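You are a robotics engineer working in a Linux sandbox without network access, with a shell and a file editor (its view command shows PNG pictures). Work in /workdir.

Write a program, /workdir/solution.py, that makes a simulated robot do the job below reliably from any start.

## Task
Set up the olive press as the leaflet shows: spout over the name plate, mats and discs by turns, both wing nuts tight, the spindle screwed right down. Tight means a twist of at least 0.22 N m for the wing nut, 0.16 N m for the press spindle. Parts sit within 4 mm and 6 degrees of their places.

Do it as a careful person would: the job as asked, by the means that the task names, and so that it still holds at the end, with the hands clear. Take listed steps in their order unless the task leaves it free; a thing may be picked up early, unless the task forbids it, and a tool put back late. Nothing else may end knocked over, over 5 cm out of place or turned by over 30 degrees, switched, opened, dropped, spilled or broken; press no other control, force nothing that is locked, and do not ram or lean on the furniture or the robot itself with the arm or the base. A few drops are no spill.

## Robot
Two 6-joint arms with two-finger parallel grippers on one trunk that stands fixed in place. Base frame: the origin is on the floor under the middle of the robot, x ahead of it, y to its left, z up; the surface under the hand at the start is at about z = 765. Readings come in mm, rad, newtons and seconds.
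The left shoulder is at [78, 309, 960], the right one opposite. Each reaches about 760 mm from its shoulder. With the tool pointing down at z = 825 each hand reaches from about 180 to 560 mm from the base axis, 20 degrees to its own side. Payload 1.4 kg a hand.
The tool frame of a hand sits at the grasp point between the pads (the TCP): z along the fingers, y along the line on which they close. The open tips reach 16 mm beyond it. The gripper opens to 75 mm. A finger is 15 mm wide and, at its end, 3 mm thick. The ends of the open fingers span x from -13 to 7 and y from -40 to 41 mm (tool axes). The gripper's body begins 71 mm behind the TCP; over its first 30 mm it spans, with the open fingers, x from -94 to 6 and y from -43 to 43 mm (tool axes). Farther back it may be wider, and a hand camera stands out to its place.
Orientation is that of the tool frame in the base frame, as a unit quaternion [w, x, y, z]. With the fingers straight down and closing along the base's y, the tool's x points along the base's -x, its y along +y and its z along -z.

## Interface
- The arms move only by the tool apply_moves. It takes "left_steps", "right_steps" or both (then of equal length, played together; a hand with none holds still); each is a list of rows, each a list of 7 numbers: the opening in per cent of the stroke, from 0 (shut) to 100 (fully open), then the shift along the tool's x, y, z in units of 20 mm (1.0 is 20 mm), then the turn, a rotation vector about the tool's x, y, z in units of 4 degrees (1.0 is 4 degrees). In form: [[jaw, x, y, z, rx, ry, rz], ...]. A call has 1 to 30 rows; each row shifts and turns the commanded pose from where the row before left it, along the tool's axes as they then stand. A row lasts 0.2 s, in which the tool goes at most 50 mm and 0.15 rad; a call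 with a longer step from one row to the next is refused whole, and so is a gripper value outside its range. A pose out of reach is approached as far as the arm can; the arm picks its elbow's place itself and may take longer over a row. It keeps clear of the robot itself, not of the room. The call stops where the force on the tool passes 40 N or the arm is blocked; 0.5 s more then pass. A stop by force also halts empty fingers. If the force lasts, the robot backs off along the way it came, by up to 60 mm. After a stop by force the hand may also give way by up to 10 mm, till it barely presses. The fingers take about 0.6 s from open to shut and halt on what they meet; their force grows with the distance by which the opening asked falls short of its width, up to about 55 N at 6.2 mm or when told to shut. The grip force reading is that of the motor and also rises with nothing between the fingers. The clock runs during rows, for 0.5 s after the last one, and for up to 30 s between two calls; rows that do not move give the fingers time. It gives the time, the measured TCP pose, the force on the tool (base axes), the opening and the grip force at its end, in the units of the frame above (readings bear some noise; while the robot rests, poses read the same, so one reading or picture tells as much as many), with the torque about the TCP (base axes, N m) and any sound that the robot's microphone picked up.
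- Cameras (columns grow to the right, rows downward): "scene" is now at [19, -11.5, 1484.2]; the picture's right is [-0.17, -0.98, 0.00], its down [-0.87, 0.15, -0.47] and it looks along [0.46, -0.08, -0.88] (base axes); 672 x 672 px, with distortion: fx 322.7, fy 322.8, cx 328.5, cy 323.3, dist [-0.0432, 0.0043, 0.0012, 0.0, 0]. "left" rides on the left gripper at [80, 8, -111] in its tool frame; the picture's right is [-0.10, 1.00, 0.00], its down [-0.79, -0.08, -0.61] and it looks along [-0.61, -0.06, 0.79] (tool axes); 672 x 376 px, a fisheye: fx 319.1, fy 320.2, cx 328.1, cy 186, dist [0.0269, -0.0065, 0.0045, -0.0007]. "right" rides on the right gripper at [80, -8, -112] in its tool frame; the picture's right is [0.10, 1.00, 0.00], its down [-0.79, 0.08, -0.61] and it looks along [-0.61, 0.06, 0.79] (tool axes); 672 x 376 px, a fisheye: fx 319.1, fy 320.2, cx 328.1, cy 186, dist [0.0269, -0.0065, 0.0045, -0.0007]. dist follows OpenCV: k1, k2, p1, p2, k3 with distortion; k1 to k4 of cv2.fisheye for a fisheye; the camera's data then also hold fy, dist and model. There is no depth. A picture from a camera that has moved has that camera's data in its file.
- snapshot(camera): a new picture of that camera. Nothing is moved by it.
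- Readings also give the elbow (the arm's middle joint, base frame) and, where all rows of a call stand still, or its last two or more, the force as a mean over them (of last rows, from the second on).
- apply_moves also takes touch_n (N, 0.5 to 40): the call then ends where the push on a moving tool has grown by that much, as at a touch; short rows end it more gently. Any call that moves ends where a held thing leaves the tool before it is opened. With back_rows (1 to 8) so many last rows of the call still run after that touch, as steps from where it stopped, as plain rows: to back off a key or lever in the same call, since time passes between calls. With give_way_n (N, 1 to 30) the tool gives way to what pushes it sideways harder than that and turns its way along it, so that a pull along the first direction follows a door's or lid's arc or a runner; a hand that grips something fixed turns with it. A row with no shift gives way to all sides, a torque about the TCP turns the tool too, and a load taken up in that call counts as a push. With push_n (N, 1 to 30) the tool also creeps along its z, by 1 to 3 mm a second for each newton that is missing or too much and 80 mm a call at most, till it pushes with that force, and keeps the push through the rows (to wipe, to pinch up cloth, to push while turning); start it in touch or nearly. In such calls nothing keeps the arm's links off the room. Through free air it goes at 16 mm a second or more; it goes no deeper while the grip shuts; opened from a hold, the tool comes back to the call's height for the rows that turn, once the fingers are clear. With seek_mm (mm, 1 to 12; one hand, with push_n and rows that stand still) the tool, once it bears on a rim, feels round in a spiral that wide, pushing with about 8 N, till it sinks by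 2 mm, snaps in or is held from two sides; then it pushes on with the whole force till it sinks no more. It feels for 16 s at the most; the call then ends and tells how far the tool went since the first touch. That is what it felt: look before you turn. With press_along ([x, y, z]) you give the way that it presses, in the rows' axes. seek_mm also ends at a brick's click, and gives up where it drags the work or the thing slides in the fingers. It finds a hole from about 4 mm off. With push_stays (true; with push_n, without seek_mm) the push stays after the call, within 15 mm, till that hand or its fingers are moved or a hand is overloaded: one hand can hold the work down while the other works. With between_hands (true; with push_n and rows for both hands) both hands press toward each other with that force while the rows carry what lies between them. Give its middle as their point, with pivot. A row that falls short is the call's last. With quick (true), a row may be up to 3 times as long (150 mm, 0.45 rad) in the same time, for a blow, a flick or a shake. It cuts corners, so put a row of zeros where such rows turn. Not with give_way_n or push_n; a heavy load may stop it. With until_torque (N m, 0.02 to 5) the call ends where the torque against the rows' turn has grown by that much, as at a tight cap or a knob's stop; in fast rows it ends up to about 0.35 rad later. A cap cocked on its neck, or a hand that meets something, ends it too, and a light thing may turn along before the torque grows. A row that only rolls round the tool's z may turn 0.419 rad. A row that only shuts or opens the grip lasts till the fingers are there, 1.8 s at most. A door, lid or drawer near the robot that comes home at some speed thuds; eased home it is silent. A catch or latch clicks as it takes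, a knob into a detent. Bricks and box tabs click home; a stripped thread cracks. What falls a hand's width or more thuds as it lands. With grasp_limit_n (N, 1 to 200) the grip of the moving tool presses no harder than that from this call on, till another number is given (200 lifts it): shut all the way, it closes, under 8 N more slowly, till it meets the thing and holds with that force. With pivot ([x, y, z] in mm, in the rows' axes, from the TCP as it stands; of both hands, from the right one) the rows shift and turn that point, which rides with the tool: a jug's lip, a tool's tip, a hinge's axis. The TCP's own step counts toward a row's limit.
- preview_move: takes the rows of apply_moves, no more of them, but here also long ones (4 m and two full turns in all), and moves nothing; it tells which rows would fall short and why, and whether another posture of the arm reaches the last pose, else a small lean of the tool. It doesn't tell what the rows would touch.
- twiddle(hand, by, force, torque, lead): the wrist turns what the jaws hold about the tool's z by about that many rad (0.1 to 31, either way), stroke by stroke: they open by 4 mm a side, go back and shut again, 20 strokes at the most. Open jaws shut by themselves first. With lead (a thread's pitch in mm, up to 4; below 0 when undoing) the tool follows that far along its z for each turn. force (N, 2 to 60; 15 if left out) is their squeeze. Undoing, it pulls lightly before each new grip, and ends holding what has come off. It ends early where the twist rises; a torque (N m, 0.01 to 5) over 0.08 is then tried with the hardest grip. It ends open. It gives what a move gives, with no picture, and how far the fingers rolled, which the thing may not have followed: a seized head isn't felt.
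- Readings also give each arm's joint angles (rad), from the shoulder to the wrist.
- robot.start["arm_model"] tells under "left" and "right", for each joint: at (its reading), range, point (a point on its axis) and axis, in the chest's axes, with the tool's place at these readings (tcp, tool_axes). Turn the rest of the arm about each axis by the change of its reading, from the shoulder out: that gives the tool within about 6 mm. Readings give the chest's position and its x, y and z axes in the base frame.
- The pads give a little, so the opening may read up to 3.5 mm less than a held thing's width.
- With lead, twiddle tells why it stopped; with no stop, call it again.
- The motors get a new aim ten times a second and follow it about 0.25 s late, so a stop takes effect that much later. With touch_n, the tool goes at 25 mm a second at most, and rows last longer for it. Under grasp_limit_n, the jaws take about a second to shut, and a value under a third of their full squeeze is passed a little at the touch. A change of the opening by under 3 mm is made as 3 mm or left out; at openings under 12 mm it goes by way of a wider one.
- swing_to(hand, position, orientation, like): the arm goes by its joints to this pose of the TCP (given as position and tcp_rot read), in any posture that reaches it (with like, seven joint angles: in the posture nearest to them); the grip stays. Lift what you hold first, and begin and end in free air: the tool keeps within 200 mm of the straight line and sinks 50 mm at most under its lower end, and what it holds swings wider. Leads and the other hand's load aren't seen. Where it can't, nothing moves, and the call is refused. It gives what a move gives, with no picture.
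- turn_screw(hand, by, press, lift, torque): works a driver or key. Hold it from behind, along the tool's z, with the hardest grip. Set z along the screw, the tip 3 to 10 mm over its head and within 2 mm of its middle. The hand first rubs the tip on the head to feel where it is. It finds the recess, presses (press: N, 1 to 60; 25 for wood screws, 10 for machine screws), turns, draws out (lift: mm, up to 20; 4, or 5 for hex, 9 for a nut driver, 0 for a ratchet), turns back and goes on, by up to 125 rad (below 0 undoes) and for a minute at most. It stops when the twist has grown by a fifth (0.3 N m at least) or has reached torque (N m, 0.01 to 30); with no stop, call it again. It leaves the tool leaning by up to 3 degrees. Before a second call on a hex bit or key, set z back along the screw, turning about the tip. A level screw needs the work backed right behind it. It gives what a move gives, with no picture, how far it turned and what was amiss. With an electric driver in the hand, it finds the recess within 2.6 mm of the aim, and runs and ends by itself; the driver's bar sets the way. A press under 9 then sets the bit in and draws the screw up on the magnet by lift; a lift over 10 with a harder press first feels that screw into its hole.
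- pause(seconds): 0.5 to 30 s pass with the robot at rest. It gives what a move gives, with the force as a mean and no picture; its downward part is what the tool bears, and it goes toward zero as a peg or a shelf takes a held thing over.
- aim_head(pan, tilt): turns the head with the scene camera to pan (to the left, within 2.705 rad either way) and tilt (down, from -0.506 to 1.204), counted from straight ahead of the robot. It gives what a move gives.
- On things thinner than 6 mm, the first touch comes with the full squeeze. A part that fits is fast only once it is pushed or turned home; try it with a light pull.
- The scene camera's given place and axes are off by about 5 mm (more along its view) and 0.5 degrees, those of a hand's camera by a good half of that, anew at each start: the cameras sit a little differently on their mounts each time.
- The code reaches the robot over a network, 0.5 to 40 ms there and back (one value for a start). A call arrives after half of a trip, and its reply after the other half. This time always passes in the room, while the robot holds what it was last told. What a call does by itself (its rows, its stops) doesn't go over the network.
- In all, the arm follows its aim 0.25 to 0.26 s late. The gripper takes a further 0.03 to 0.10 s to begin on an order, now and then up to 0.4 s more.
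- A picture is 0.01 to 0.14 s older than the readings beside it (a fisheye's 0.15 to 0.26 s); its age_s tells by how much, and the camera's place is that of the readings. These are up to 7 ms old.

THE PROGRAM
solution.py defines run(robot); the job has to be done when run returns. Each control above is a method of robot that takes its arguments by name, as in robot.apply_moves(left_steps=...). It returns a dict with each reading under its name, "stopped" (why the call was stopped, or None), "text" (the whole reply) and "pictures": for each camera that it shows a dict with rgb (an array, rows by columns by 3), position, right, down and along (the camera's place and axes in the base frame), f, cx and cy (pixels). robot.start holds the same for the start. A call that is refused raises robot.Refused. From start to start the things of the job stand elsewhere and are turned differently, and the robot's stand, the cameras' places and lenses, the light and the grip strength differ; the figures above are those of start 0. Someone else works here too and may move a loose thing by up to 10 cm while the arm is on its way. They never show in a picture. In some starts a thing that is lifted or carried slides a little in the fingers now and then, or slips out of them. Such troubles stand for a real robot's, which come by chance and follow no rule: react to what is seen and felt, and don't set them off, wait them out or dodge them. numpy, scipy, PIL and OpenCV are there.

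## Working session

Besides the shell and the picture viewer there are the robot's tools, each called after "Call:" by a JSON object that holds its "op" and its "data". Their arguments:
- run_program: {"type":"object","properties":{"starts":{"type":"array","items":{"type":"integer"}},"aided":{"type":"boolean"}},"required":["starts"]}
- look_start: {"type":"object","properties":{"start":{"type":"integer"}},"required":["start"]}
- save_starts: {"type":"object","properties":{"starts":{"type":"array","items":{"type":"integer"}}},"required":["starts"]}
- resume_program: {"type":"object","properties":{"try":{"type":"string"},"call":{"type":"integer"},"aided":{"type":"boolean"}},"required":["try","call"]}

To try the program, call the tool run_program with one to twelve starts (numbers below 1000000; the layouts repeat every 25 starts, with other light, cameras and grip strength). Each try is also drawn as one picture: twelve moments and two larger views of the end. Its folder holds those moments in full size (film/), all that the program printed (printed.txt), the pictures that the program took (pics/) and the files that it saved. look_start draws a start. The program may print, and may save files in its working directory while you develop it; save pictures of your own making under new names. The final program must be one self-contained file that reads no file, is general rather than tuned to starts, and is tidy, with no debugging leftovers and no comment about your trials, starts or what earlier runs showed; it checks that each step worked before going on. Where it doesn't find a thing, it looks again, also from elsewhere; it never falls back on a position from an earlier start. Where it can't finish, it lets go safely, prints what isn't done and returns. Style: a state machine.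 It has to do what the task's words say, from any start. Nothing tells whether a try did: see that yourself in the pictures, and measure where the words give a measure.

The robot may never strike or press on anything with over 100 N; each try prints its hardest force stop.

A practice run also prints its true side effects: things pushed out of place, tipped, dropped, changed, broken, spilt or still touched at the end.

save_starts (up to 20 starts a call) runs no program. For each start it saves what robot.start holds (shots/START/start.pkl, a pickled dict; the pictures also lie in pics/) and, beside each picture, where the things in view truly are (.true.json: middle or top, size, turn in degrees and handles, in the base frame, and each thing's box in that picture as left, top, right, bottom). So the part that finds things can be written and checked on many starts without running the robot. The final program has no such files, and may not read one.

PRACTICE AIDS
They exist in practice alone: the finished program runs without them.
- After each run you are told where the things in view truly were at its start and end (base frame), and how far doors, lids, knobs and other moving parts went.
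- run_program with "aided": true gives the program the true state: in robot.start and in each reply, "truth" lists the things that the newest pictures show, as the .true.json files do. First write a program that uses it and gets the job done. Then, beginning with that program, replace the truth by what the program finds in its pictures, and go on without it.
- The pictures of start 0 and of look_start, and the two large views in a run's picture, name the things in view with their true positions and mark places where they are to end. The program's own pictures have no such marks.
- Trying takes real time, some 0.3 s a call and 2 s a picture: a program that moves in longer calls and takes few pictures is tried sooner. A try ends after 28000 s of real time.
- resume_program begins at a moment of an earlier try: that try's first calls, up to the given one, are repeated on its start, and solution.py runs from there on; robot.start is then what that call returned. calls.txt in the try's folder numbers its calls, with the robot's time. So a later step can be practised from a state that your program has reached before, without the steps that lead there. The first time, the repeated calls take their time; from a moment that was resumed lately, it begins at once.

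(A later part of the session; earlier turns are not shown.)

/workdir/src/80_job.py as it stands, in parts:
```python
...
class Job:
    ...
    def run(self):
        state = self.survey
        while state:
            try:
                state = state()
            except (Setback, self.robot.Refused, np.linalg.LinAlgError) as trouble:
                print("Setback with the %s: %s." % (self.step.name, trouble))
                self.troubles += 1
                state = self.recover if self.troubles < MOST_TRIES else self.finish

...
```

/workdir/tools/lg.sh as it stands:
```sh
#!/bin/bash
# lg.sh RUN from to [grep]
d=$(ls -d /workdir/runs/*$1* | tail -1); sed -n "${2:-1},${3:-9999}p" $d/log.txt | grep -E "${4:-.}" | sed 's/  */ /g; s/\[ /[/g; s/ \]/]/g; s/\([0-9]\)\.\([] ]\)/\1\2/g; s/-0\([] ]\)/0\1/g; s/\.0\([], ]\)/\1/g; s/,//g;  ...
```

Call:
{"op": "run_program", "data": {"starts": [106,109,110,111,114,115,117,118,122,123], "aided": true}}

```text
start 106: the program ran to its end; ended at 2068 s after 566 calls; force stops 0; side effects: none; picture: runs/043_start106/film.png
truly, at the start (base frame, mm): olive press base middle [511.0, -60.0, 846.0], turned -90.0 degrees; oil pan middle [332.0, 228.0, 783.0], turned -20.0 degrees; centre pin middle [330.0, 122.0, 809.0], turned -90.0 degrees; steel disc middle [520.0, 128.0, 787.0], turned -90.0 degrees; filled olive mat middle [420.0, 127.0, 791.0], turned -90.0 degrees; steel disc middle [430.0, 227.0, 787.0], turned -90.0 degrees; filled olive mat middle [525.0, 228.0, 791.0], turned -90.0 degrees; filled olive mat middle [426.0, -238.0, 791.0], turned -91.0 degrees; cross beam middle [330.0, -306.0, 791.0], turned -91.0 degrees; pressing block middle [632.0, -361.0, 778.0], turned -59.0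 degrees; wing nut middle [443.0, -323.0, 784.0], turned 30.0 degrees; wing nut middle [422.0, -412.0, 784.0], turned 166.0 degrees; press spindle middle [577.0, -231.0, 786.0], turned -59.0 degrees; press part tray middle [430.0, -308.0, 780.0], turned -91.0 degrees; press part tray middle [425.0, 192.0, 778.0], turned -90.0 degrees; wire napkin holder middle [630.0, 545.0, 811.0], turned 166.0 degrees
truly, at the end (base frame, mm): olive press base middle [511.0, -60.0, 846.0], turned -90.0 degrees; oil pan middle [496.0, -61.0, 807.0], turned -90.0 degrees; centre pin middle [531.0, -80.0, 821.0], turned -125.0 degrees; steel disc middle [520.0, 128.0, 787.0], turned -90.0 degrees; filled olive mat middle [419.0, 127.0, 791.0], turned -91.0 degrees; steel disc middle [430.0, 227.0, 787.0], turned -90.0 degrees; filled olive mat middle [524.0, 228.0, 791.0], turned -90.0 degrees; filled olive mat middle [426.0, -238.0, 791.0], turned -91.0 degrees; cross beam middle [330.0, -306.0, 791.0], turned -91.0 degrees; pressing block middle [632.0, -361.0, 778.0], turned -59.0 degrees; wing nut middle [443.0, -323.0, 784.0], turned 30.0 degrees; wing nut middle [422.0, -412.0, 784.0], turned 166.0 degrees; press spindle middle [577.0, -231.0, 786.0], turned -59.0 degrees; press part tray middle [430.0, -308.0, 780.0], turned -91.0 degrees; press part tray middle [424.0, 192.0, 778.0], turned -90.0 degrees; wire napkin holder middle [630.0, 545.0, 811.0], turned 166.0 degrees
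Not done: pin, mat, disc, mat, disc, mat, block, beam, nut, nut, spindle.

start 109: the program ran to its end; ended at 1112 s after 443 calls; force stops 0; side effects: press screw is still touched; picture: runs/043_start109/film.png
truly, at the start (base frame, mm): olive press base middle [508.0, -62.0, 846.0], turned -91.0 degrees; oil pan middle [338.0, 225.0, 783.0], turned -20.0 degrees; centre pin middle [337.0, 119.0, 809.0], turned -90.0 degrees; steel disc middle [527.0, 126.0, 787.0], turned -90.0 degrees; filled olive mat middle [427.0, 125.0, 791.0], turned -90.0 degrees; steel disc middle [436.0, 225.0, 787.0], turned -90.0 degrees; filled olive mat middle [531.0, 226.0, 791.0], turned -90.0 degrees; filled olive mat middle [426.0, -238.0, 791.0], turned -91.0 degrees; cross beam middle [286.0, -375.0, 788.0], turned 89.0 degrees; pressing block middle [638.0, -355.0, 778.0], turned 172.0 degrees; wing nut middle [412.0, -327.0, 784.0], turned 35.0 degrees; wing nut middle [415.0, -397.0, 784.0], turned -134.0 degrees; press spindle middle [531.0, -250.0, 803.0], turned -81.0 degrees; press part tray middle [430.0, -308.0, 780.0], turned -91.0 degrees; press part tray middle [431.0, 190.0, 778.0], turned -90.0 degrees; wire napkin holder middle [630.0, 545.0, 811.0], turned 166.0 degrees
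truly, at the end (base frame, mm): olive press base middle [508.0, -62.0, 846.0], turned -91.0 degrees; oil pan middle [494.0, -62.0, 807.0], turned -91.0 degrees; steel disc middle [508.0, -63.0, 844.0], turned -126.0 degrees; filled olive mat middle [508.0, -62.0, 835.0], turned -81.0 degrees; steel disc middle [508.0, -62.0, 826.0], turned -142.0 degrees; filled olive mat middle [509.0, -61.0, 853.0], turned -78.0 degrees; filled olive mat middle [509.0, -62.0, 817.0], turned -172.0 degrees; cross beam middle [508.0, -61.0, 907.0], turned -92.0 degrees; pressing block middle [508.0, -62.0, 873.0], turned -118.0 degrees; wing nut middle [507.0, -137.0, 936.0], turned 9.0 degrees; wing nut middle [510.0, 13.0, 936.0], turned 158.0 degrees; press spindle middle [508.0, -66.0, 958.0], turned -111.0 degrees; olive press leaflet middle [736.0, -49.0, 898.0], turned -86.0 degrees; press part tray middle [430.0, -308.0, 780.0], turned -91.0 degrees; press part tray middle [431.0, 190.0, 778.0], turned -90.0 degrees; wire napkin holder middle [630.0, 545.0, 811.0], turned 166.0 degrees
SPINDLE OVER SEAT

start 110: the program ran to its end; ended at 1065 s after 433 calls; force stops 0; side effects: press screw is still touched; picture: runs/043_start110/film.png
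truly, at the start (base frame, mm): olive press base middle [511.0, -60.0, 846.0], turned -90.0 degrees; oil pan middle [336.0, 235.0, 783.0], turned -24.0 degrees; centre pin middle [327.0, 129.0, 809.0], turned -94.0 degrees; steel disc middle [517.0, 122.0, 787.0], turned -94.0 degrees; filled olive mat middle [417.0, 128.0, 791.0], turned -94.0 degrees; steel disc middle [434.0, 227.0, 787.0], turned -94.0 degrees; filled olive mat middle [529.0, 221.0, 791.0], turned -94.0 degrees; filled olive mat middle [426.0, -238.0, 791.0], turned -91.0 degrees; cross beam middle [340.0, -330.0, 791.0], turned -81.0 degrees; pressing block middle [529.0, -357.0, 786.0], turned -91.0 degrees; wing nut middle [415.0, -316.0, 784.0], turned -21.0 degrees; wing nut middle [419.0, -397.0, 784.0], turned -126.0 degrees; press spindle middle [531.0, -250.0, 803.0], turned -81.0 degrees; press part tray middle [427.0, 193.0, 778.0], turned -94.0 degrees; press part tray middle [430.0, -308.0, 780.0], turned -91.0 degrees
truly, at the end (base frame, mm): olive press base middle [511.0, -60.0, 846.0], turned -90.0 degrees; oil pan middle [496.0, -60.0, 807.0], turned -90.0 degrees; steel disc middle [509.0, -61.0, 844.0], turned -132.0 degrees; filled olive mat middle [509.0, -61.0, 835.0], turned -165.0 degrees; steel disc middle [510.0, -60.0, 826.0], turned -154.0 degrees; filled olive mat middle [508.0, -61.0, 853.0], turned -35.0 degrees; filled olive mat middle [509.0, -59.0, 817.0], turned -1.0 degrees; cross beam middle [511.0, -60.0, 907.0], turned 89.0 degrees; pressing block middle [509.0, -59.0, 873.0], turned 8.0 degrees; wing nut middle [512.0, 15.0, 936.0], turned -20.0 degrees; wing nut middle [511.0, -135.0, 936.0], turned 139.0 degrees; press spindle middle [509.0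, -66.0, 958.0], turned 48.0 degrees; olive press leaflet middle [726.0, -42.0, 898.0], turned -93.0 degrees; press part tray middle [427.0, -309.0, 780.0], turned -91.0 degrees; press part tray middle [427.0, 193.0, 778.0], turned -94.0 degrees; wire napkin holder middle [630.0, 545.0, 811.0], turned 166.0 degrees
SPINDLE OVER SEAT

start 111: the program ran to its end; ended at 1510 s after 617 calls; force stops 0; side effects: press screw is still touched; picture: runs/043_start111/film.png
truly, at the start (base frame, mm): olive press base middle [511.0, -60.0, 846.0], turned -90.0 degrees; oil pan middle [329.0, 234.0, 783.0], turned -22.0 degrees; centre pin middle [323.0, 128.0, 809.0], turned -92.0 degrees; steel disc middle [513.0, 126.0, 787.0], turned -92.0 degrees; filled olive mat middle [413.0, 130.0, 791.0], turned -92.0 degrees; steel disc middle [427.0, 229.0, 787.0], turned -92.0 degrees; filled olive mat middle [522.0, 226.0, 791.0], turned -92.0 degrees; filled olive mat middle [426.0, -238.0, 791.0], turned -91.0 degrees; cross beam middle [291.0, -375.0, 788.0], turned 99.0 degrees; pressing block middle [636.0, -358.0, 778.0], turned -30.0 degrees; wing nut middle [392.0, -331.0, 784.0], turned 173.0 degrees; wing nut middle [381.0, -446.0, 776.0], turned -4.0 degrees; press spindle middle [531.0, -250.0, 803.0], turned -81.0 degrees; press part tray middle [430.0, -308.0, 780.0], turned -91.0 degrees; press part tray middle [421.0, 195.0, 778.0], turned -92.0 degrees; olive press leaflet middle [708.0, -84.0, 898.0], turned -93.0 degrees
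truly, at the end (base frame, mm): olive press base middle [511.0, -60.0, 846.0], turned -90.0 degrees; oil pan middle [496.0, -61.0, 807.0], turned -88.0 degrees; steel disc middle [510.0, -61.0, 826.0], turned -118.0 degrees; filled olive mat middle [510.0, -60.0, 835.0], turned -154.0 degrees; steel disc middle [511.0, -60.0, 844.0], turned 137.0 degrees; filled olive mat middle [510.0, -61.0, 853.0], turned -90.0 degrees; filled olive mat middle [509.0, -59.0, 817.0], turned -31.0 degrees; cross beam middle [511.0, -60.0, 907.0], turned -90.0 degrees; pressing block middle [511.0, -60.0, 873.0], turned 70.0 degrees; wing nut middle [511.0, 15.0, 936.0], turned -159.0 degrees; wing nut middle [511.0, -135.0, 936.0], turned -169.0 degrees; press spindle middle [512.0, -63.0, 959.0], turned -130.0 degrees; olive press leaflet middle [708.0, -84.0, 898.0], turned -93.0 degrees; press part tray middle [433.0, -308.0, 780.0], turned -91.0 degrees; press part tray middle [421.0, 195.0, 778.0], turned -92.0 degrees; wire napkin holder middle [630.0, 545.0, 811.0], turned 166.0 degrees
SPINDLE OVER SEAT

start 114: the program ran to its end; ended at 1534 s after 606 calls; force stops 0; side effects: press screw is still touched; picture: runs/043_start114/film.png
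truly, at the start (base frame, mm): olive press base middle [511.0, -60.0, 846.0], turned -90.0 degrees; oil pan middle [339.0, 231.0, 783.0], turned -18.0 degrees; centre pin middle [341.0, 125.0, 809.0], turned -88.0 degrees; steel disc middle [530.0, 137.0, 787.0], turned -88.0 degrees; filled olive mat middle [430.0, 133.0, 791.0], turned -88.0 degrees; steel disc middle [437.0, 234.0, 787.0], turned -88.0 degrees; filled olive mat middle [532.0, 237.0, 791.0], turned -88.0 degrees; filled olive mat middle [426.0, -238.0, 791.0], turned -91.0 degrees; cross beam middle [330.0, -306.0, 791.0], turned -91.0 degrees; pressing block middle [628.0, -360.0, 778.0], turned 161.0 degrees; wing nut middle [391.0, -316.0, 784.0], turned 151.0 degrees; wing nut middle [406.0, -408.0, 785.0], turned -86.0 degrees; press spindle middle [570.0, -215.0, 786.0], turned -54.0 degrees; press part tray middle [433.0, 198.0, 778.0], turned -88.0 degrees; press part tray middle [430.0, -308.0, 780.0], turned -91.0 degrees
truly, at the end (base frame, mm): olive press base middle [506.0, -63.0, 846.0], turned -93.0 degrees; oil pan middle [491.0, -62.0, 807.0], turned -91.0 degrees; steel disc middle [506.0, -64.0, 844.0], turned -130.0 degrees; filled olive mat middle [505.0, -64.0, 835.0], turned 177.0 degrees; steel disc middle [506.0, -62.0, 826.0], turned -153.0 degrees; filled olive mat middle [505.0, -64.0, 853.0], turned 135.0 degrees; filled olive mat middle [505.0, -63.0, 817.0], turned -65.0 degrees; cross beam middle [506.0, -63.0, 907.0], turned -93.0 degrees; pressing block middle [505.0, -63.0, 873.0], turned 157.0 degrees; wing nut middle [501.0, -138.0, 936.0], turned 167.0 degrees; wing nut middle [510.0, 12.0, 936.0], turned -24.0 degrees; press spindle middle [507.0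, -63.0, 961.0], turned -172.0 degrees; olive press leaflet middle [736.0, -80.0, 898.0], turned -91.0 degrees; press part tray middle [421.0, -312.0, 780.0], turned -90.0 degrees; press part tray middle [433.0, 198.0, 778.0], turned -88.0 degrees; wire napkin holder middle [630.0, 545.0, 811.0], turned 166.0 degrees
SPINDLE OVER SEAT

start 115: the program ran to its end; ended at 1504 s after 627 calls; force stops 0; side effects: press screw is still touched; picture: runs/043_start115/film.png
truly, at the start (base frame, mm): olive press base middle [511.0, -60.0, 846.0], turned -90.0 degrees; oil pan middle [341.0, 227.0, 783.0], turned -19.0 degrees; centre pin middle [340.0, 121.0, 809.0], turned -89.0 degrees; steel disc middle [530.0, 128.0, 787.0], turned -89.0 degrees; filled olive mat middle [430.0, 127.0, 791.0], turned -89.0 degrees; steel disc middle [439.0, 227.0, 787.0], turned -89.0 degrees; filled olive mat middle [534.0, 228.0, 791.0], turned -89.0 degrees; filled olive mat middle [426.0, -238.0, 791.0], turned -91.0 degrees; cross beam middle [350.0, -291.0, 791.0], turned 98.0 degrees; pressing block middle [529.0, -357.0, 786.0], turned -91.0 degrees; wing nut middle [415.0, -316.0, 784.0], turned -21.0 degrees; wing nut middle [429.0, -402.0, 784.0], turned -41.0 degrees; press spindle middle [556.0, -254.0, 803.0], turned 45.0 degrees; press part tray middle [430.0, -308.0, 780.0], turned -91.0 degrees; press part tray middle [434.0, 192.0, 778.0], turned -89.0 degrees; wire napkin holder middle [630.0, 545.0, 811.0], turned 166.0 degrees
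truly, at the end (base frame, mm): olive press base middle [511.0, -60.0, 846.0], turned -90.0 degrees; oil pan middle [496.0, -61.0, 807.0], turned -87.0 degrees; steel disc middle [511.0, -61.0, 826.0], turned -67.0 degrees; filled olive mat middle [511.0, -60.0, 853.0], turned 170.0 degrees; steel disc middle [511.0, -61.0, 844.0], turned -20.0 degrees; filled olive mat middle [510.0, -60.0, 835.0], turned -148.0 degrees; filled olive mat middle [511.0, -59.0, 817.0], turned -82.0 degrees; cross beam middle [511.0, -60.0, 907.0], turned 90.0 degrees; pressing block middle [511.0, -61.0, 873.0], turned 17.0 degrees; wing nut middle [511.0, 15.0, 936.0], turned -21.0 degrees; wing nut middle [511.0, -135.0, 936.0], turned -30.0 degrees; press spindle middle [511.0, -61.0, 957.0], turned 110.0 degrees; olive press leaflet middle [733.0, -62.0, 898.0], turned -96.0 degrees; press part tray middle [434.0, 192.0, 778.0], turned -89.0 degrees; press part tray middle [430.0, -308.0, 780.0], turned -91.0 degrees; wire napkin holder middle [630.0, 545.0, 811.0], turned 166.0 degrees
SPINDLE OVER SEAT

start 117: the program ran to its end; ended at 1401 s after 570 calls; force stops 0; side effects: press screw is still touched; picture: runs/043_start117/film.png
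truly, at the start (base frame, mm): olive press base middle [511.0, -60.0, 846.0], turned -90.0 degrees; oil pan middle [338.0, 232.0, 783.0], turned -22.0 degrees; centre pin middle [333.0, 126.0, 809.0], turned -92.0 degrees; steel disc middle [523.0, 125.0, 787.0], turned -92.0 degrees; filled olive mat middle [423.0, 128.0, 791.0], turned -92.0 degrees; steel disc middle [436.0, 228.0, 787.0], turned -92.0 degrees; filled olive mat middle [531.0, 225.0, 791.0], turned -92.0 degrees; filled olive mat middle [426.0, -238.0, 791.0], turned -91.0 degrees; cross beam middle [330.0, -306.0, 791.0], turned -91.0 degrees; pressing block middle [626.0, -346.0, 778.0], turned 173.0 degrees; wing nut middle [399.0, -311.0, 784.0], turned 95.0 degrees; wing nut middle [450.0, -358.0, 784.0], turned 7.0 degrees; press spindle middle [556.0, -231.0, 785.0], turned -167.0 degrees; press part tray middle [430.0, -308.0, 780.0], turned -91.0 degrees; press part tray middle [430.0, 193.0, 778.0], turned -92.0 degrees; wire napkin holder middle [630.0, 545.0, 811.0], turned 166.0 degrees
truly, at the end (base frame, mm): olive press base middle [511.0, -60.0, 846.0], turned -90.0 degrees; oil pan middle [497.0, -60.0, 807.0], turned -90.0 degrees; steel disc middle [512.0, -59.0, 844.0], turned -117.0 degrees; filled olive mat middle [512.0, -60.0, 853.0], turned -140.0 degrees; steel disc middle [512.0, -60.0, 826.0], turned -167.0 degrees; filled olive mat middle [512.0, -59.0, 835.0], turned 132.0 degrees; filled olive mat middle [511.0, -59.0, 817.0], turned -32.0 degrees; cross beam middle [511.0, -60.0, 907.0], turned -90.0 degrees; pressing block middle [511.0, -60.0, 873.0], turned -142.0 degrees; wing nut middle [511.0, 15.0, 936.0], turned 32.0 degrees; wing nut middle [511.0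, -135.0, 936.0], turned 12.0 degrees; press spindle middle [520.0, -41.0, 955.0], turned 153.0 degrees; olive press leaflet middle [728.0, -46.0, 898.0], turned -93.0 degrees; press part tray middle [429.0, 193.0, 778.0], turned -92.0 degrees; press part tray middle [430.0, -308.0, 780.0], turned -91.0 degrees; wire napkin holder middle [630.0, 545.0, 811.0], turned 166.0 degrees
SPINDLE OVER SEAT

start 118: the program ran to its end; ended at 2383 s after 931 calls; force stops 0; side effects: none; picture: runs/043_start118/film.png
truly, at the start (base frame, mm): olive press base middle [511.0, -60.0, 846.0], turned -90.0 degrees; oil pan middle [339.0, 225.0, 783.0], turned -18.0 degrees; centre pin middle [340.0, 119.0, 809.0], turned -88.0 degrees; steel disc middle [530.0, 130.0, 787.0], turned -88.0 degrees; filled olive mat middle [430.0, 127.0, 791.0], turned -88.0 degrees; steel disc middle [437.0, 227.0, 787.0], turned -88.0 degrees; filled olive mat middle [532.0, 230.0, 791.0], turned -88.0 degrees; filled olive mat middle [423.0, -239.0, 791.0], turned -90.0 degrees; cross beam middle [307.0, -378.0, 790.0], turned 100.0 degrees; pressing block middle [607.0, -342.0, 778.0], turned -148.0 degrees; wing nut middle [383.0, -319.0, 784.0], turned -75.0 degrees; wing nut middle [383.0, -405.0, 784.0], turned 115.0 degrees; press spindle middle [548.0, -224.0, 803.0], turned 127.0 degrees; press part tray middle [428.0, -309.0, 780.0], turned -90.0 degrees; press part tray middle [433.0, 192.0, 778.0], turned -88.0 degrees
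truly, at the end (base frame, mm): olive press base middle [511.0, -60.0, 846.0], turned -90.0 degrees; oil pan middle [496.0, -60.0, 807.0], turned -89.0 degrees; steel disc middle [511.0, -61.0, 826.0], turned -160.0 degrees; filled olive mat middle [511.0, -60.0, 835.0], turned -172.0 degrees; steel disc middle [511.0, -61.0, 844.0], turned 151.0 degrees; filled olive mat middle [511.0, -61.0, 853.0], turned -41.0 degrees; filled olive mat middle [511.0, -61.0, 817.0], turned -61.0 degrees; cross beam middle [511.0, -60.0, 907.0], turned -90.0 degrees; pressing block middle [512.0, -60.0, 873.0], turned -10.0 degrees; wing nut middle [458.0, -331.0, 783.0], turned 180.0 degrees; wing nut middle [511.0, 15.0, 936.0], turned 160.0 degrees; press spindle middle [548.0, -224.0, 803.0], turned 127.0 degrees; press part tray middle [428.0, -309.0, 780.0], turned -90.0 degrees; press part tray middle [433.0, 192.0, 778.0], turned -88.0 degrees; wire napkin holder middle [630.0, 545.0, 811.0], turned 166.0 degrees; white napkin middle [630.0, 545.0, 778.0], its own corners [[723.0, 600.0, 777.0], [717.0, 602.0, 778.0], [718.0, 597.0, 779.0], [718.0, 595.0, 780.0]], 27% lying open
Not done: nut, spindle.

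start 122: the program ran to its end; ended at 1079 s after 430 calls; force stops 0; side effects: press screw is still touched; picture: runs/043_start122/film.png
truly, at the start (base frame, mm): olive press base middle [511.0, -60.0, 846.0], turned -90.0 degrees; oil pan middle [349.0, 230.0, 783.0], turned -21.0 degrees; centre pin middle [345.0, 124.0, 809.0], turned -91.0 degrees; steel disc middle [535.0, 125.0, 787.0], turned -91.0 degrees; filled olive mat middle [435.0, 127.0, 791.0], turned -91.0 degrees; steel disc middle [447.0, 227.0, 787.0], turned -91.0 degrees; filled olive mat middle [542.0, 225.0, 791.0], turned -91.0 degrees; filled olive mat middle [426.0, -238.0, 791.0], turned -91.0 degrees; cross beam middle [330.0, -306.0, 791.0], turned -91.0 degrees; pressing block middle [544.0, -335.0, 786.0], turned 2.0 degrees; wing nut middle [407.0, -340.0, 784.0], turned -49.0 degrees; wing nut middle [467.0, -372.0, 784.0], turned 1.0 degrees; press spindle middle [575.0, -219.0, 786.0], turned -80.0 degrees; press part tray middle [430.0, -308.0, 780.0], turned -91.0 degrees; press part tray middle [441.0, 192.0, 778.0], turned -91.0 degrees; wire napkin holder middle [630.0, 545.0, 811.0], turned 166.0 degrees
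truly, at the end (base frame, mm): olive press base middle [511.0, -60.0, 846.0], turned -90.0 degrees; oil pan middle [496.0, -60.0, 807.0], turned -90.0 degrees; steel disc middle [511.0, -60.0, 844.0], turned -111.0 degrees; filled olive mat middle [511.0, -59.0, 835.0], turned -148.0 degrees; steel disc middle [511.0, -60.0, 826.0], turned -144.0 degrees; filled olive mat middle [511.0, -60.0, 853.0], turned -51.0 degrees; filled olive mat middle [512.0, -59.0, 817.0], turned -42.0 degrees; cross beam middle [510.0, -59.0, 907.0], turned -90.0 degrees; pressing block middle [511.0, -58.0, 873.0], turned 102.0 degrees; wing nut middle [511.0, -135.0, 936.0], turned -40.0 degrees; wing nut middle [511.0, 15.0, 936.0], turned -20.0 degrees; press spindle middle [511.0, -61.0, 953.0], turned 130.0 degrees; olive press leaflet middle [731.0, -83.0, 898.0], turned -92.0 degrees; press part tray middle [430.0, -308.0, 780.0], turned -91.0 degrees; press part tray middle [441.0, 192.0, 778.0], turned -91.0 degrees; wire napkin holder middle [630.0, 545.0, 811.0], turned 166.0 degrees
SPINDLE OVER SEAT

start 123: the program ran to its end; ended at 3437 s after 886 calls; force stops 0; side effects: none; picture: runs/043_start123/film.png
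truly, at the start (base frame, mm): olive press base middle [511.0, -60.0, 846.0], turned -90.0 degrees; oil pan middle [338.0, 238.0, 783.0], turned -17.0 degrees; centre pin middle [341.0, 132.0, 809.0], turned -87.0 degrees; steel disc middle [531.0, 146.0, 787.0], turned -87.0 degrees; filled olive mat middle [431.0, 141.0, 791.0], turned -87.0 degrees; steel disc middle [436.0, 242.0, 787.0], turned -87.0 degrees; filled olive mat middle [531.0, 246.0, 791.0], turned -87.0 degrees; filled olive mat middle [426.0, -238.0, 791.0], turned -91.0 degrees; cross beam middle [348.0, -403.0, 789.0], turned -83.0 degrees; pressing block middle [632.0, -329.0, 778.0], turned 118.0 degrees; wing nut middle [477.0, -324.0, 784.0], turned 104.0 degrees; wing nut middle [414.0, -407.0, 784.0], turned -80.0 degrees; press spindle middle [531.0, -250.0, 803.0], turned -81.0 degrees; press part tray middle [430.0, -308.0, 780.0], turned -91.0 degrees; press part tray middle [433.0, 206.0, 778.0], turned -87.0 degrees; wire napkin holder middle [630.0, 545.0, 811.0], turned 166.0 degrees
truly, at the end (base frame, mm): olive press base middle [511.0, -60.0, 846.0], turned -90.0 degrees; oil pan middle [496.0, -60.0, 807.0], turned -88.0 degrees; steel disc middle [510.0, -59.0, 826.0], turned -116.0 degrees; filled olive mat middle [510.0, -61.0, 853.0], turned 173.0 degrees; steel disc middle [509.0, -59.0, 844.0], turned -80.0 degrees; filled olive mat middle [510.0, -60.0, 835.0], turned -26.0 degrees; filled olive mat middle [510.0, -61.0, 817.0], turned -30.0 degrees; cross beam middle [511.0, -59.0, 907.0], turned 90.0 degrees; pressing block middle [510.0, -59.0, 873.0], turned -160.0 degrees; wing nut middle [511.0, 15.0, 936.0], turned 159.0 degrees; wing nut middle [511.0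, -135.0, 936.0], turned 10.0 degrees; press spindle middle [556.0, -270.0, 785.0], turned -41.0 degrees; press part tray middle [430.0, -308.0, 780.0], turned -91.0 degrees; press part tray middle [433.0, 206.0, 778.0], turned -87.0 degrees; wire napkin holder middle [630.0, 545.0, 811.0], turned 166.0 degrees; white napkin middle [630.0, 545.0, 778.0], its own corners [[723.0, 600.0, 777.0], [717.0, 602.0, 778.0], [718.0, 597.0, 779.0], [718.0, 595.0, 780.0]], 27% lying open
Not done: spindle.
```

```bash
cd /workdir; for d in runs/043_*; do echo "== $d"; grep -E "Setback|Traceback|SHORT|STOP" $d/log.txt | sed 's/Setback with the //; s/(.drop., .carry., //' | cut -c1-130 | uniq -c | head -24; done
```

```text
== runs/043_start106
      1 pan: DROPPED 0.12) at [352.1, 229.7, 894.2].
      1 pan: it lies otherwise than it seemed.
      1 pan: it sits 0.5 mm and 6.7 degrees off.
      1 pin: DROPPED 0.06) at [350.6, 109.2, 877.6].
      3 pin: it lies otherwise than it seemed.
      1 pin: it sits 3.3 mm and 0.1 degrees off.
      1 pin: it is not where it was.
      2 pin: the fingers shut to 0 mm, not 12.
      4 pin: no grip takes it to its seat.
      1 pin: it lies otherwise than it seemed.
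      1 pin: no grip takes it to its seat.
== runs/043_start109
      1 mat: DROPPED 0.08) at [541.1, 195.9, 858.2].
      1 nut: DROPPED 0.06) at [433.1, -315.0, 835.9].
      1 nut: DROPPED 0.1) at [451.4, -300.4, 838.7].
== runs/043_start110
      1 mat: DROPPED 0.09) at [537.0, 179.1, 859.7].
      1 nut: DROPPED 0.17) at [462.0, -354.7, 844.3].
      1 spindle: DROPPED 0.05) at [534.0, -252.7, 919.7].
== runs/043_start111
      1 pin: DROPPED 0.04) at [330.2, 117.5, 862.9].
      1   settle 4  STOP 83 stopped in row 5 (right hand): the held thing left the tool; the commanded pose is now the measured one
      1 pin: stopped in row 5 (right hand): the held thing left the tool; the commanded pose is now the measured one.
      1 pin: it lies otherwise than it seemed.
      1 mat: DROPPED 0.08) at [524.5, 200.3, 842.9].
      1 nut: DROPPED 0.12) at [422.8, -286.9, 846.7].
      1 nut: DROPPED 0.19) at [429.3, -398.2, 833.7].
      2 nut: no grip takes it to its seat.
      1   STOP 541 stopped in row 4 (left hand): the held thing left the tool; the commanded pose is now the measured one
      1 nut: stopped in row 4 (left hand): the held thing left the tool; the commanded pose is now the measured one.
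      1 spindle: DROPPED 0.11) at [531.4, -252.1, 915.2].
      1 spindle: it lies otherwise than it seemed.
== runs/043_start114
      1 mat: DROPPED 0.14) at [441.2, 92.8, 863.1].
      1 beam: DROPPED 0.13) at [386.8, -238.8, 889.7].
      3 nut: it is not where it was.
      1 nut: it lies otherwise than it seemed.
      1 nut: it does not go onto the base.
      1 spindle: DROPPED 0.06) at [535.6, -226.5, 870.0].
== runs/043_start115
      1 pin: DROPPED 0.05) at [370.7, 102.0, 877.7].
      1 mat: DROPPED 0.16) at [452.0, 52.8, 900.6].
      1 block: DROPPED 0.18) at [544.4, -257.0, 908.3].
      1 beam: DROPPED 0.08) at [373.8, -230.5, 855.7].
      1 nut: DROPPED 0.14) at [464.2, -351.7, 842.9].
      1 nut: it is not where it was.
      1 spindle: it is not where it was.
      1 spindle: DROPPED 0.16) at [592.9, -279.7, 861.1].
== runs/043_start117
      1 pan: DROPPED 0.2) at [409.7, 159.9, 878.1].
      1 pin: DROPPED 0.06) at [380.0, 91.0, 875.6].
      2 pin: something is in the fingers' way.
      1 mat: it is not where it was.
      1 mat: DROPPED 0.16) at [537.9, 141.0, 894.0].
      1   STOP 288 stopped in row 8 (right hand): the held thing left the tool; the commanded pose is now the measured one
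      1 mat: stopped in row 8 (right hand): the held thing left the tool; the commanded pose is now the measured one.
      1 block: DROPPED 0.07) at [620.9, -302.0, 831.1].
      1 nut: DROPPED 0.11) at [474.9, -331.4, 837.1].
== runs/043_start118
      1 mat: DROPPED 0.11) at [445.8, 79.0, 884.5].
      1 mat: DROPPED 0.06) at [537.7, 192.5, 860.6].
      1 block: DROPPED 0.17) at [583.2, -245.2, 912.2].
      1 block: it lies otherwise than it seemed.
      1 block: it is not where it was.
      1 nut: DROPPED 0.14) at [422.4, -234.9, 861.8].
      1 nut: a pose is out of the right arm's reach.
      1   settle 4  STOP 580 stopped in row 5 (left hand): the held thing left the tool; the commanded pose is now the measured one
      1 nut: stopped in row 5 (left hand): the held thing left the tool; the commanded pose is now the measured one.
      1 nut: it lies otherwise than it seemed.
     11 nut: no grip takes it to its seat.
== runs/043_start122
      1 nut: DROPPED 0.21) at [464.2, -283.5, 870.8].
      1 spindle: DROPPED 0.13) at [537.2, -213.8, 890.0].
== runs/043_start123
      1 pan: DROPPED 0.15) at [310.8, 217.6, 904.9].
      1 disc: DROPPED 0.17) at [460.1, 158.7, 848.3].
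      1 mat: it is not where it was.
      1 block: DROPPED 0.15) at [647.0, -297.3, 862.3].
      1 block: it is not where it was.
      1 block: it lies otherwise than it seemed.
      1 beam: DROPPED 0.2) at [354.9, -370.5, 868.3].
      1 spindle: DROPPED 0.17) at [537.1, -240.2, 920.1].
     13 spindle: no grip takes it to its seat.
```

```bash
cd /workdir && grep -c DROPPED runs/043_*/log.txt | tr '\n' ' '; W=135 tools/lg.sh 043_start106 10 150 | grep -v "^ \[[0-9]*\][lr] base" | grep -v LOCATE
```

```text
runs/043_start106/log.txt:2 runs/043_start109/log.txt:3 runs/043_start110/log.txt:3 runs/043_start111/log.txt:5 runs/043_start114/log.txt:3 runs/043_start115/log.txt:6 runs/043_start117/log.txt:5 runs/043_start118/log.txt:4 runs/043_start122/log.txt:2 runs/043_start123/log.txt:5  found mat [528.5 223.8 783.5] y1 t1.6
 found spindle [605.5 -221 788.5] y-54 t94.0
 found nut [442.9 -327.4 773.5] y30 t4.7
 found nut [421.1 -416.1 774] y164 t3.8
 found block [629.2 -369.3 768] y0 t1.1
 found beam [331.5 -308.4 780.6] y178 t0.3
 found disc [433 223.9 785] y0 t1.3
 found disc [526.9 122 783.8] y0 t5.9
 found pin [333.1 119 773] y0 t0.5
16 345s PICK pan right w58 o66 p35 h59
 [5]r pan 0.69/252 d0.6/4.4 [340.1 239 773.5] y70 t0.4 T [332 228] z773 y-20 t0
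 closed 54.6 miss [-1.1 1.1 2.8]
 [6]r pan 0.57/213 d5.9/5.5 [341.4 242.1 795.5] y76 t0.8 T [335 230] z794 y-11 t1
29 403s CARRY pan 
Setback with the pan: DROPPED ('drop' 'carry' 0.12) at [352.1 229.7 894.2].
31 411s RECOVER pan 
 found pan [343.7 235.4 773.6] y74 t0.2
38 431s PICK pan right w58 o66 p35 h59
 [8]r pan 0.71/253 d0.7/9.7 [344.3 235.7 773.6] y84 t0.3 T [337 224] z773 y-13 t0
Setback with the pan: it lies otherwise than it seemed.
45 447s RECOVER pan 
45 447s PICK pan left w58 o66 p35 h69
 [9]l pan 0.76/257 d0.2/0.2 [344.4 235.6 773.5] y84 t0.2 T [337 224] z773 y-13 t0
 closed 58.5 miss [-0.2 0.1 0.8]
 [10]l pan 0.64/233 d0.7/7.3 [343.6 236.1 797.3] y77 t0.3 T [337 225] z797 y-13 t0
58 476s CARRY pan 
60 485s FIT pan left w60 o68 p35 h-7
 [11]l pan 0.67/234 d1.8/0.4 [510.8 -66 816.2] y0 t0.2 T [494 -62] z815 y-90 t1
 [12]r pan 0.59/81 d0.4/0.1 [510.7 -66.4 816.1] y0 t0.1 T [494 -62] z815 y-90 t1
 settle 4 lower True mouth [0 0 5.6] from [-0.8 -0.9 5.1] to [1.4 -1 2]
74 523s INSPECT pan 
 [13]r pan 0.63/130 d2.5/7.5 [513.1 -65.2 797.5] y7 t1 T [495 -62] z797 y-82 t0
 [14]l pan 0.75/258 d1.0/0.9 [513.1 -64.2 797.1] y6 t0.3 T [495 -62] z797 y-82 t0
Setback with the pan: it sits 0.5 mm and 6.7 degrees off.
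76 528s RECOVER pan 
 found pan [511.6 -64.1 797.4] y7 t0.7
85 556s PICK pan right w58 o66 p14 h7
 [17]r pan 0.84/267 d0.8/0.3 [512.3 -64 797.4] y8 t0.4 T [495 -62] z797 y-82 t0
 closed 59.3 miss [1.1 -1.1 1.3]
 [18]r pan 0.73/248 d1.6/0.4 [513.7 -64.2 822.1] y8 t0.3 T [496 -62] z821 y-82 t0
97 588s CARRY pan 
99 591s FIT pan right w61 o75 p15 h-0
 [19]r pan 0.76/248 d0.4/0.1 [513.7 -63.7 816.1] y0 t0.2 T [497 -60] z816 y-90 t0
 [20]l pan 0.65/79 d0.6/0.2 [514.1 -63.7 815.7] y0 t0.2 T [497 -60] z816 y-90 t0
 settle 4 lower True mouth [0 0 5.6] from [2.2 0.4 7.3] to [0.5 0 0]
113 628s INSPECT pan 
 [21]l pan 0.68/130 d1.2/2.6 [513.4 -65.4 796.4] y-3 t0.8 T [496 -61] z797 y-90 t0
 [22]r pan 0.84/272 d0.6/2.3 [513.4 -64.9 796.7] y-1 t0.3 T [496 -61] z797 y-90 t0
115 634s PICK pin right w12 o28 p20 h61
 [23]r pin 0.61/42 d0.2/0 [333 118.9 772.9] y61 t0.4 T [330 122] z773 y-90 t0
 closed 10.9 miss [-0.2 0.2 0.5]
 [24]r pin 0.55/40 d0.8/0.7 [332.2 119.9 800.5] y61 t0.3 T [329 124] z801 y-89 t0
126 658s CARRY pin 
Setback with the pin: DROPPED ('drop' 'carry' 0.06) at [350.6 109.2 877.6].
128 664s RECOVER pin 
 found pin [331.1 116.9 787.4] y21 t91.6
175 875s PICK pin left w12 o20 p43 h-68
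 [35]l pin 0.39/60 d2.5/9.4 [328.6 116.6 787.2] y-12 t85.9 T [367 140] z770 y-56 t107
Setback with the pin: it lies otherwise than it seemed.
179 894s RECOVER pin 
179 895s PICK pin left w12 o20 p14 h-84
 [36]l pin 0.49/53 d4.5/5.1 [330.7 113.3 785] y15 t89.4 T [367 140] z770 y-56 t107
Setback with the pin: it lies otherwise than it seemed.
182 900s RECOVER pin 
 found pin [330.2 116.6 788.6] y9 t93.3
235 1220s PICK pin left w12 o20 p35 h-62
 [49]l pin 0.46/63 d4.6/9.1 [331.4 112.7 790.4] y-1 t90.7 T [367 140] z770 y-56 t107
Setback with the pin: it lies otherwise than it seemed.
239 1242s RECOVER pin 
239 1244s PICK pin left w12 o20 p38 h-83
 [50]l pin 0.52/62 d2.5/2.6 [333.5 112.7 791.9] y1 t90.4 T [367 140] z770 y-56 t107
 closed 10.7 miss [0.4 0.7 0.1]
 [51]l pin 0.48/59 d4.2/2.8 [330.6 114.1 818.9] y0 t93.4 T [366 141] z793 y-58 t108
248 1262s CARRY pin 
250 1276s FIT pin left w12 o28 p77 h-40
 [52]l pin 0.47/58 d2.5/2.9 [513.5 -66.2 823.5] y-41 t2.5 T [513 -64] z834 y-120 t18 LOW leaflet 0.19/68
 [53]r pin 0.37/31 d1.1/1.1 [512.7 -65.5 823.1] y-41 t1.4 T [513 -64] z834 y-120 t18
 settle 4 lower True mouth [-0.4 0.2 10.2] from [-0.5 1.2 2.5] to [-0.6 -1 0]
264 1316s INSPECT pin 
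 [54]r pin 0.31/44 d0.0/0 [513.7 -64.5 800.8] y0 t0.1 T [531 -80] z806 y-125 t79
 [55]l pin 0.35/44 d4.1/0.2 [513.9 -64.4 796.7] y0 t0.3 T [531 -80] z806 y-125 t79
Setback with the pin: it sits 3.3 mm and 0.1 degrees off.
266 1327s RECOVER pin 
266 1327s PICK pin right w12 o28 p20 h10
 [56]r pin 0.19/43 d0.1/0 [513.9 -64.4 796.7] y10 t0.3 T [531 -80] z806 y-125 t79 LOW pin 0.19/43
Setback with the pin: it is not where it was.
273 1348s RECOVER pin 
```

```bash
cd /workdir && cat tools/lk.py; python tools/lk.py 043_start106 26,35,50,51,52,56 2 1
```

```text
# lk.py RUN i,i,i cols scale [radius [body]] : logged looks with overlay
exec(open('/workdir/tools/dev.py').read())
L=logs(sys.argv[1]); ims=[]
for i in map(int,sys.argv[2].split(',')):
    d=L[i]; v=View(dict(d['pic'],rgb=cv2.imdecode(d['pic']['rgb'],1))); B=[]
    if 'T' in d:
        v.T=d['T']; v.free=np.unpackbits(d['free']).reshape(v.free.shape); B=[Body(n,SHAPES[n],T) for n,T in d['bodies']]
    crop=None
    if len(sys.argv)>5:
        p=apply(d['tool'],[0,0,15]) if 'tool' in d else np.array([480,-60,800.])
        if len(sys.argv)>6: p=min((b.p for b in B if b.name==sys.argv[6]),key=lambda q:np.linalg.norm(q-p))+HEIGHT.get(sys.argv[6],20)/2*UP
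        crop=(v.project(p),float(sys.argv[5]))
    ims.append(draw(v,B if not os.environ.get('RAW') else [],scale=float(sys.argv[4]),crop=crop,label='%d %s'%(i,d.get('tag',''))))
sheet(ims,int(sys.argv[3]))
```

View /workdir/tmp/m.png

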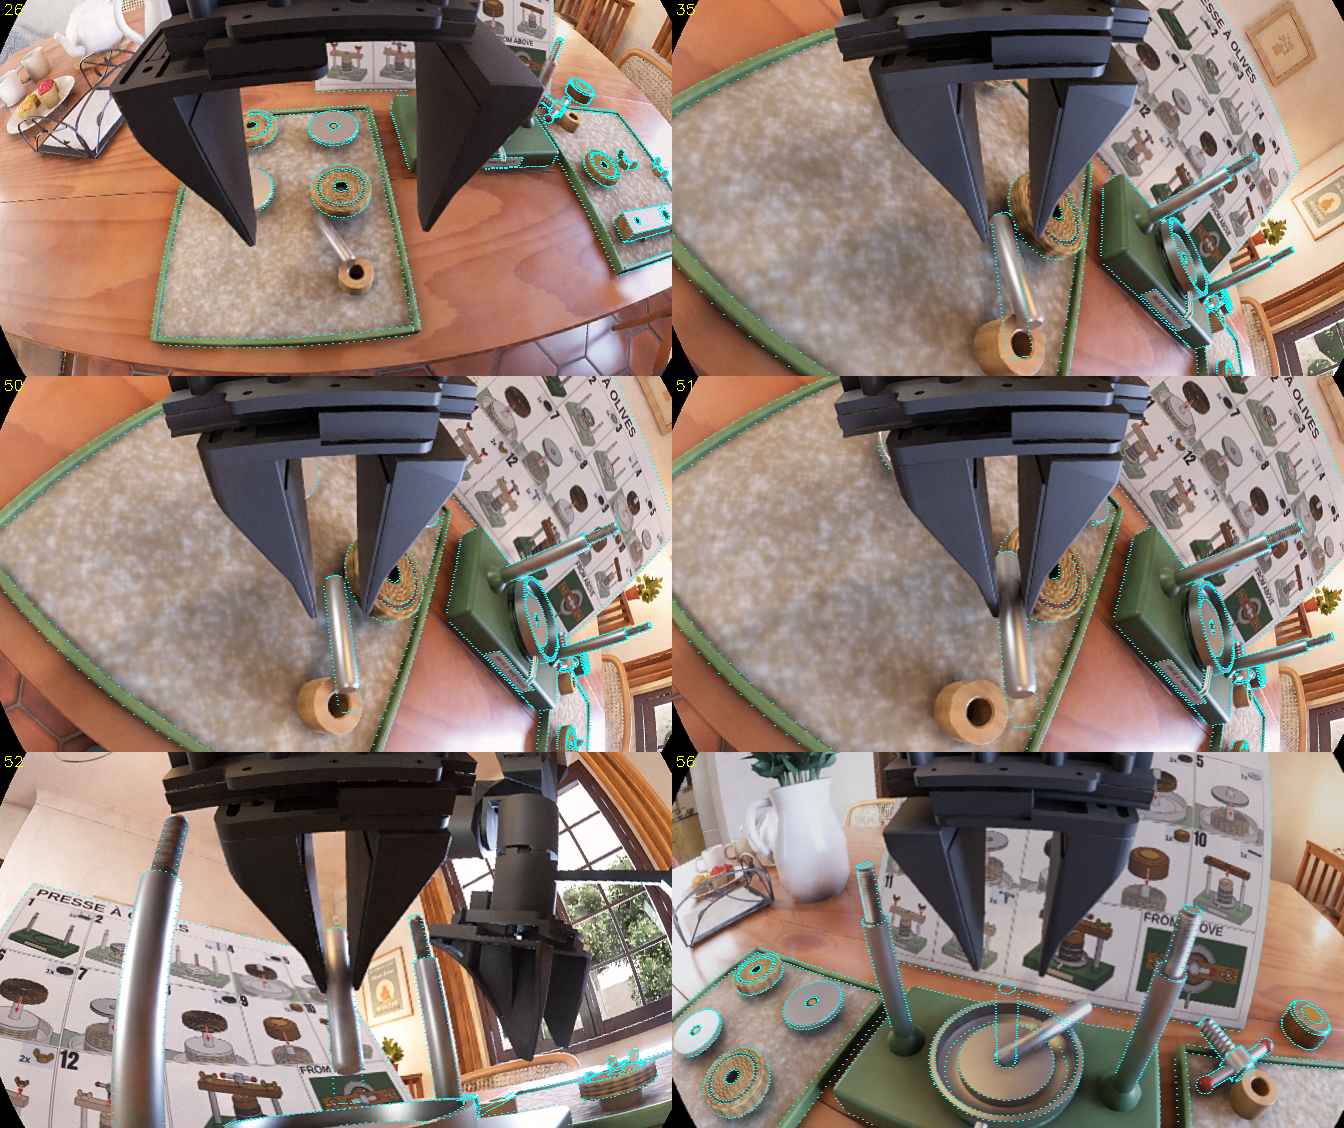

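```bash
cd /workdir && W=125 tools/lg.sh 043_start106 151 900 | grep -v "^ \[[0-9]*\][lr] base" | grep -vE "LOCATE|RECOVER"; echo; for s in 111 115 117; do W=125 tools/lg.sh 043_start$s 1 900 | awk '/pin: DROPPED/{f=1} f{print} /PICK mat/{if(f)exit}' | grep -v "^ \[[0-9]*\][lr] base" | grep -vE "LOCATE|RECOVER|CARRY"; done
```

```text
 found pin [646.9 -109.8 771.6] y5 t10.9
325 1708s PICK pin right w12 o28 p54 h35
 [69]r pin 0.35/35 d0.7/0.2 [646.2 -110 771.6] y35 t10.8 T [531 -80] z806 y-125 t79
Setback with the pin: the fingers shut to 0 mm not 12.
338 1757s PICK pin right w12 o28 p50 h57
 [70]r pin 0.34/32 d1.3/0.3 [645.2 -109.4 771.9] y55 t11.1 T [531 -80] z806 y-125 t79 LOW leaflet 0.00/41
Setback with the pin: the fingers shut to 0 mm not 12.
Setback with the pin: no grip takes it to its seat.
 found pin [638 -21 780.1] y93 t88.0
Setback with the pin: no grip takes it to its seat.
 found pin [637.1 -18.2 780.8] y90 t90.7
Setback with the pin: no grip takes it to its seat.
 found pin [636.1 -16.6 781.7] y88 t92.0
Setback with the pin: no grip takes it to its seat.
 found pin [632.6 -13.4 784.9] y92 t89.0
555 3138s PICK pin left w12 o20 p31 h-16
 [119]l pin 0.46/53 d7.2/1.3 [639.7 -13.8 784.5] y61 t88.2 T [531 -80] z806 y-125 t79 LOW leaflet 0.09/40
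Setback with the pin: it lies otherwise than it seemed.
Setback with the pin: no grip takes it to its seat.
562 3174s FINISH pin 
Not done: pin mat disc mat disc mat block beam nut nut spindle.

Setback with the pin: DROPPED ('drop' 'carry' 0.04) at [330.2 117.5 862.9].
71 499s FIT pin right w12 o28 p20 h58
 [14]r pin 0.27/41 d0.6/0.2 [506.6 -64.3 825.6] y59 t0.3 T [505 -66] z811 y-47 t2
 [15]l pin 0.65/24 d17.7/13.7 [498.6 -79.2 830.9] y60 t13.5 T [505 -66] z811 y-47 t2
 settle 4 STOP 83 stopped in row 5 (right hand): the held thing left the tool; the commanded pose is now the measured one
Setback with the pin: stopped in row 5 (right hand): the held thing left the tool; the commanded pose is now the measured one
 found pin [506.6 -66.6 808.5] y0 t3.5
96 582s PICK pin right w12 o28 p23 h-14
 [19]r pin 0.54/55 d1.4/9.1 [506.4 -65.2 808.2] y-10 t10.5 T [516 -55] z800 y-53 t15
Setback with the pin: it lies otherwise than it seemed.
 found pin [504.6 -66.9 802.1] y-16 t16.6
123 660s PICK pin right w12 o28 p24 h28
 [26]r pin 0.59/53 d1.2/0.4 [505 -67.9 801.8] y34 t16.8 T [516 -55] z800 y-53 t15
 closed 10.9 miss [0.2 -0.7 0.8]
 [27]r pin 0.64/50 d4.3/3.7 [506.3 -67.1 820.7] y34 t13.6 T [514 -55] z822 y-53 t15
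136 695s FIT pin right w12 o28 p36 h29
 [28]r pin 0.56/49 d0.4/0.7 [506 -65.6 819.5] y30 t0.3 T [509 -61] z822 y-58 t3
 [29]l pin 0.64/24 d1.6/0.6 [505.1 -66.4 820.5] y30 t0.7 T [509 -61] z822 y-58 t3
 settle 4 lower True mouth [-0.4 0.2 10.1] from [1 0.1 4.2] to [-0.1 0.2 -1]
150 739s INSPECT pin 
 [30]l pin 0.64/35 d0.3/0.3 [507.1 -65.9 800.5] y0 t0.3 T [510 -61] z801 y-58 t0
 [31]r pin 0.59/52 d0.2/0.2 [507.2 -66 800.3] y0 t0.4 T [510 -61] z801 y-58 t0
152 743s PICK mat right w59 o75 p19 h-50
Setback with the pin: DROPPED ('drop' 'carry' 0.05) at [370.7 102 877.7].
 found pin [425.5 81.8 779.2] y157 t89.8
108 611s PICK pin right w12 o28 p1 h80
 [22]r pin 0.67/67 d0.8/2.4 [425.2 81.7 778.4] y159 t91.1 T [393 97] z772 y-112 t90
 closed 10.8 miss [1.3 2.5 1.4]
 [23]r pin 0.69/59 d11.1/10.1 [424.2 83 794.6] y158 t81.1 T [395 99] z798 y-112 t90
125 662s FIT pin right w12 o28 p80 h-10
 [24]r pin 0.69/65 d10.2/3 [499.9 -63.2 819.1] y-11 t3 T [505 -60] z821 y72 t172 LOW leaflet 0.14/73
 [25]l pin 0.44/25 d0.8/0.6 [500.6 -63.2 818.9] y-11 t2.5 T [505 -60] z821 y72 t172
 settle 4 lower True mouth [0.3 -0.4 10.5] from [0.5 -0.8 2.8] to [0.6 0.2 0.9]
139 708s INSPECT pin 
 [26]l pin 0.75/35 d1.9/0.3 [510.3 -62.7 799] y0 t0.4 T [511 -61] z801 y72 t180
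 [27]r pin 0.58/50 d1.7/4.6 [510 -64.3 798.8] y0 t4.2 T [511 -61] z801 y72 t180 LOW leaflet 0.19/73
141 712s PICK mat right w59 o75 p19 h-19
Setback with the pin: DROPPED ('drop' 'carry' 0.06) at [380 91 875.6].
 found pin [411.9 77.9 784.6] y140 t94.6
98 614s PICK pin left w12 o20 p5 h140
 [20]l pin 0.69/63 d1.0/1.2 [357.1 123.3 778.4] y-40 t86.1 T [384 98] z772 y-170 t85 LOW mat 0.16/168
Setback with the pin: something is in the fingers' way.
109 653s PICK pin left w12 o20 p6 h145
 [21]l pin 0.78/64 d0.5/0.1 [357.5 123.6 778.5] y-40 t86 T [384 98] z772 y-170 t85 LOW mat 0.12/169
Setback with the pin: something is in the fingers' way.
 found pin [357.7 123.9 780.9] y-39 t89.7
126 703s PICK pin right w12 o20 p11 h48
 [25]r pin 0.69/65 d1.1/2.5 [412.1 78.3 780.9] y128 t92.6 T [384 98] z772 y-170 t85 LOW mat 0.10/169
 closed 10.7 miss [0.2 1.6 3.7]
 [26]r pin 0.63/58 d3.3/1.6 [410.5 78.8 800.6] y127 t92.9 T [384 98] z794 y137 t85 LOW mat 0.11/171
143 756s SET_DOWN pin right w12 o28 p0 h-97
 [27]r pin 0.73/59 d2.3/2.3 [331.5 -82.4 801.2] y102 t92.3 T [323 -52] z794 y21 t88 LOW mat 0.14/92
 [28]r pin 0.59/65 d6.0/1.3 [327.1 -84.9 770] y100 t91.4 T [319 -54] z763 y-170 t90 LOW mat 0.12/78
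148 772s PICK pin left w12 o28 p1 h-81
 [29]l pin 0.42/63 d3.8/2.8 [315.9 -17.7 768.4] y-82 t90.9 T [319 -54] z763 y-170 t90
 closed 10.7 miss [-0.6 -1.2 2.1]
 [30]l pin 0.68/62 d10.2/8.9 [313 -16.7 778.7] y-81 t82.6 T [317 -52] z782 y-172 t90
164 823s FIT pin left w12 o28 p81 h-20
 [31]l pin 0.70/58 d3.3/3.2 [513.8 -58.4 821.2] y-20 t2.9 T [503 -57] z820 y-147 t7 LOW leaflet 0.18/89
 [32]r pin 0.43/34 d14.5/10.1 [500 -54.5 818.9] y-19 t7.3 T [503 -57] z820 y-147 t7
 settle 4 lower True mouth [0.9 0.5 10.2] from [0.1 2 0.5] to [0.3 -1.5 2.1]
180 878s INSPECT pin 
 [33]r pin 0.59/43 d0.6/0.1 [512.5 -56.7 800.2] y0 t0.1 T [511 -59] z801 y-148 t0
 [34]l pin 0.66/47 d0.3/0.3 [512.4 -56.7 800] y0 t0.3 T [511 -59] z801 y-148 t0 LOW leaflet 0.21/99
182 882s PICK mat right w59 o75 p19 h-49
```

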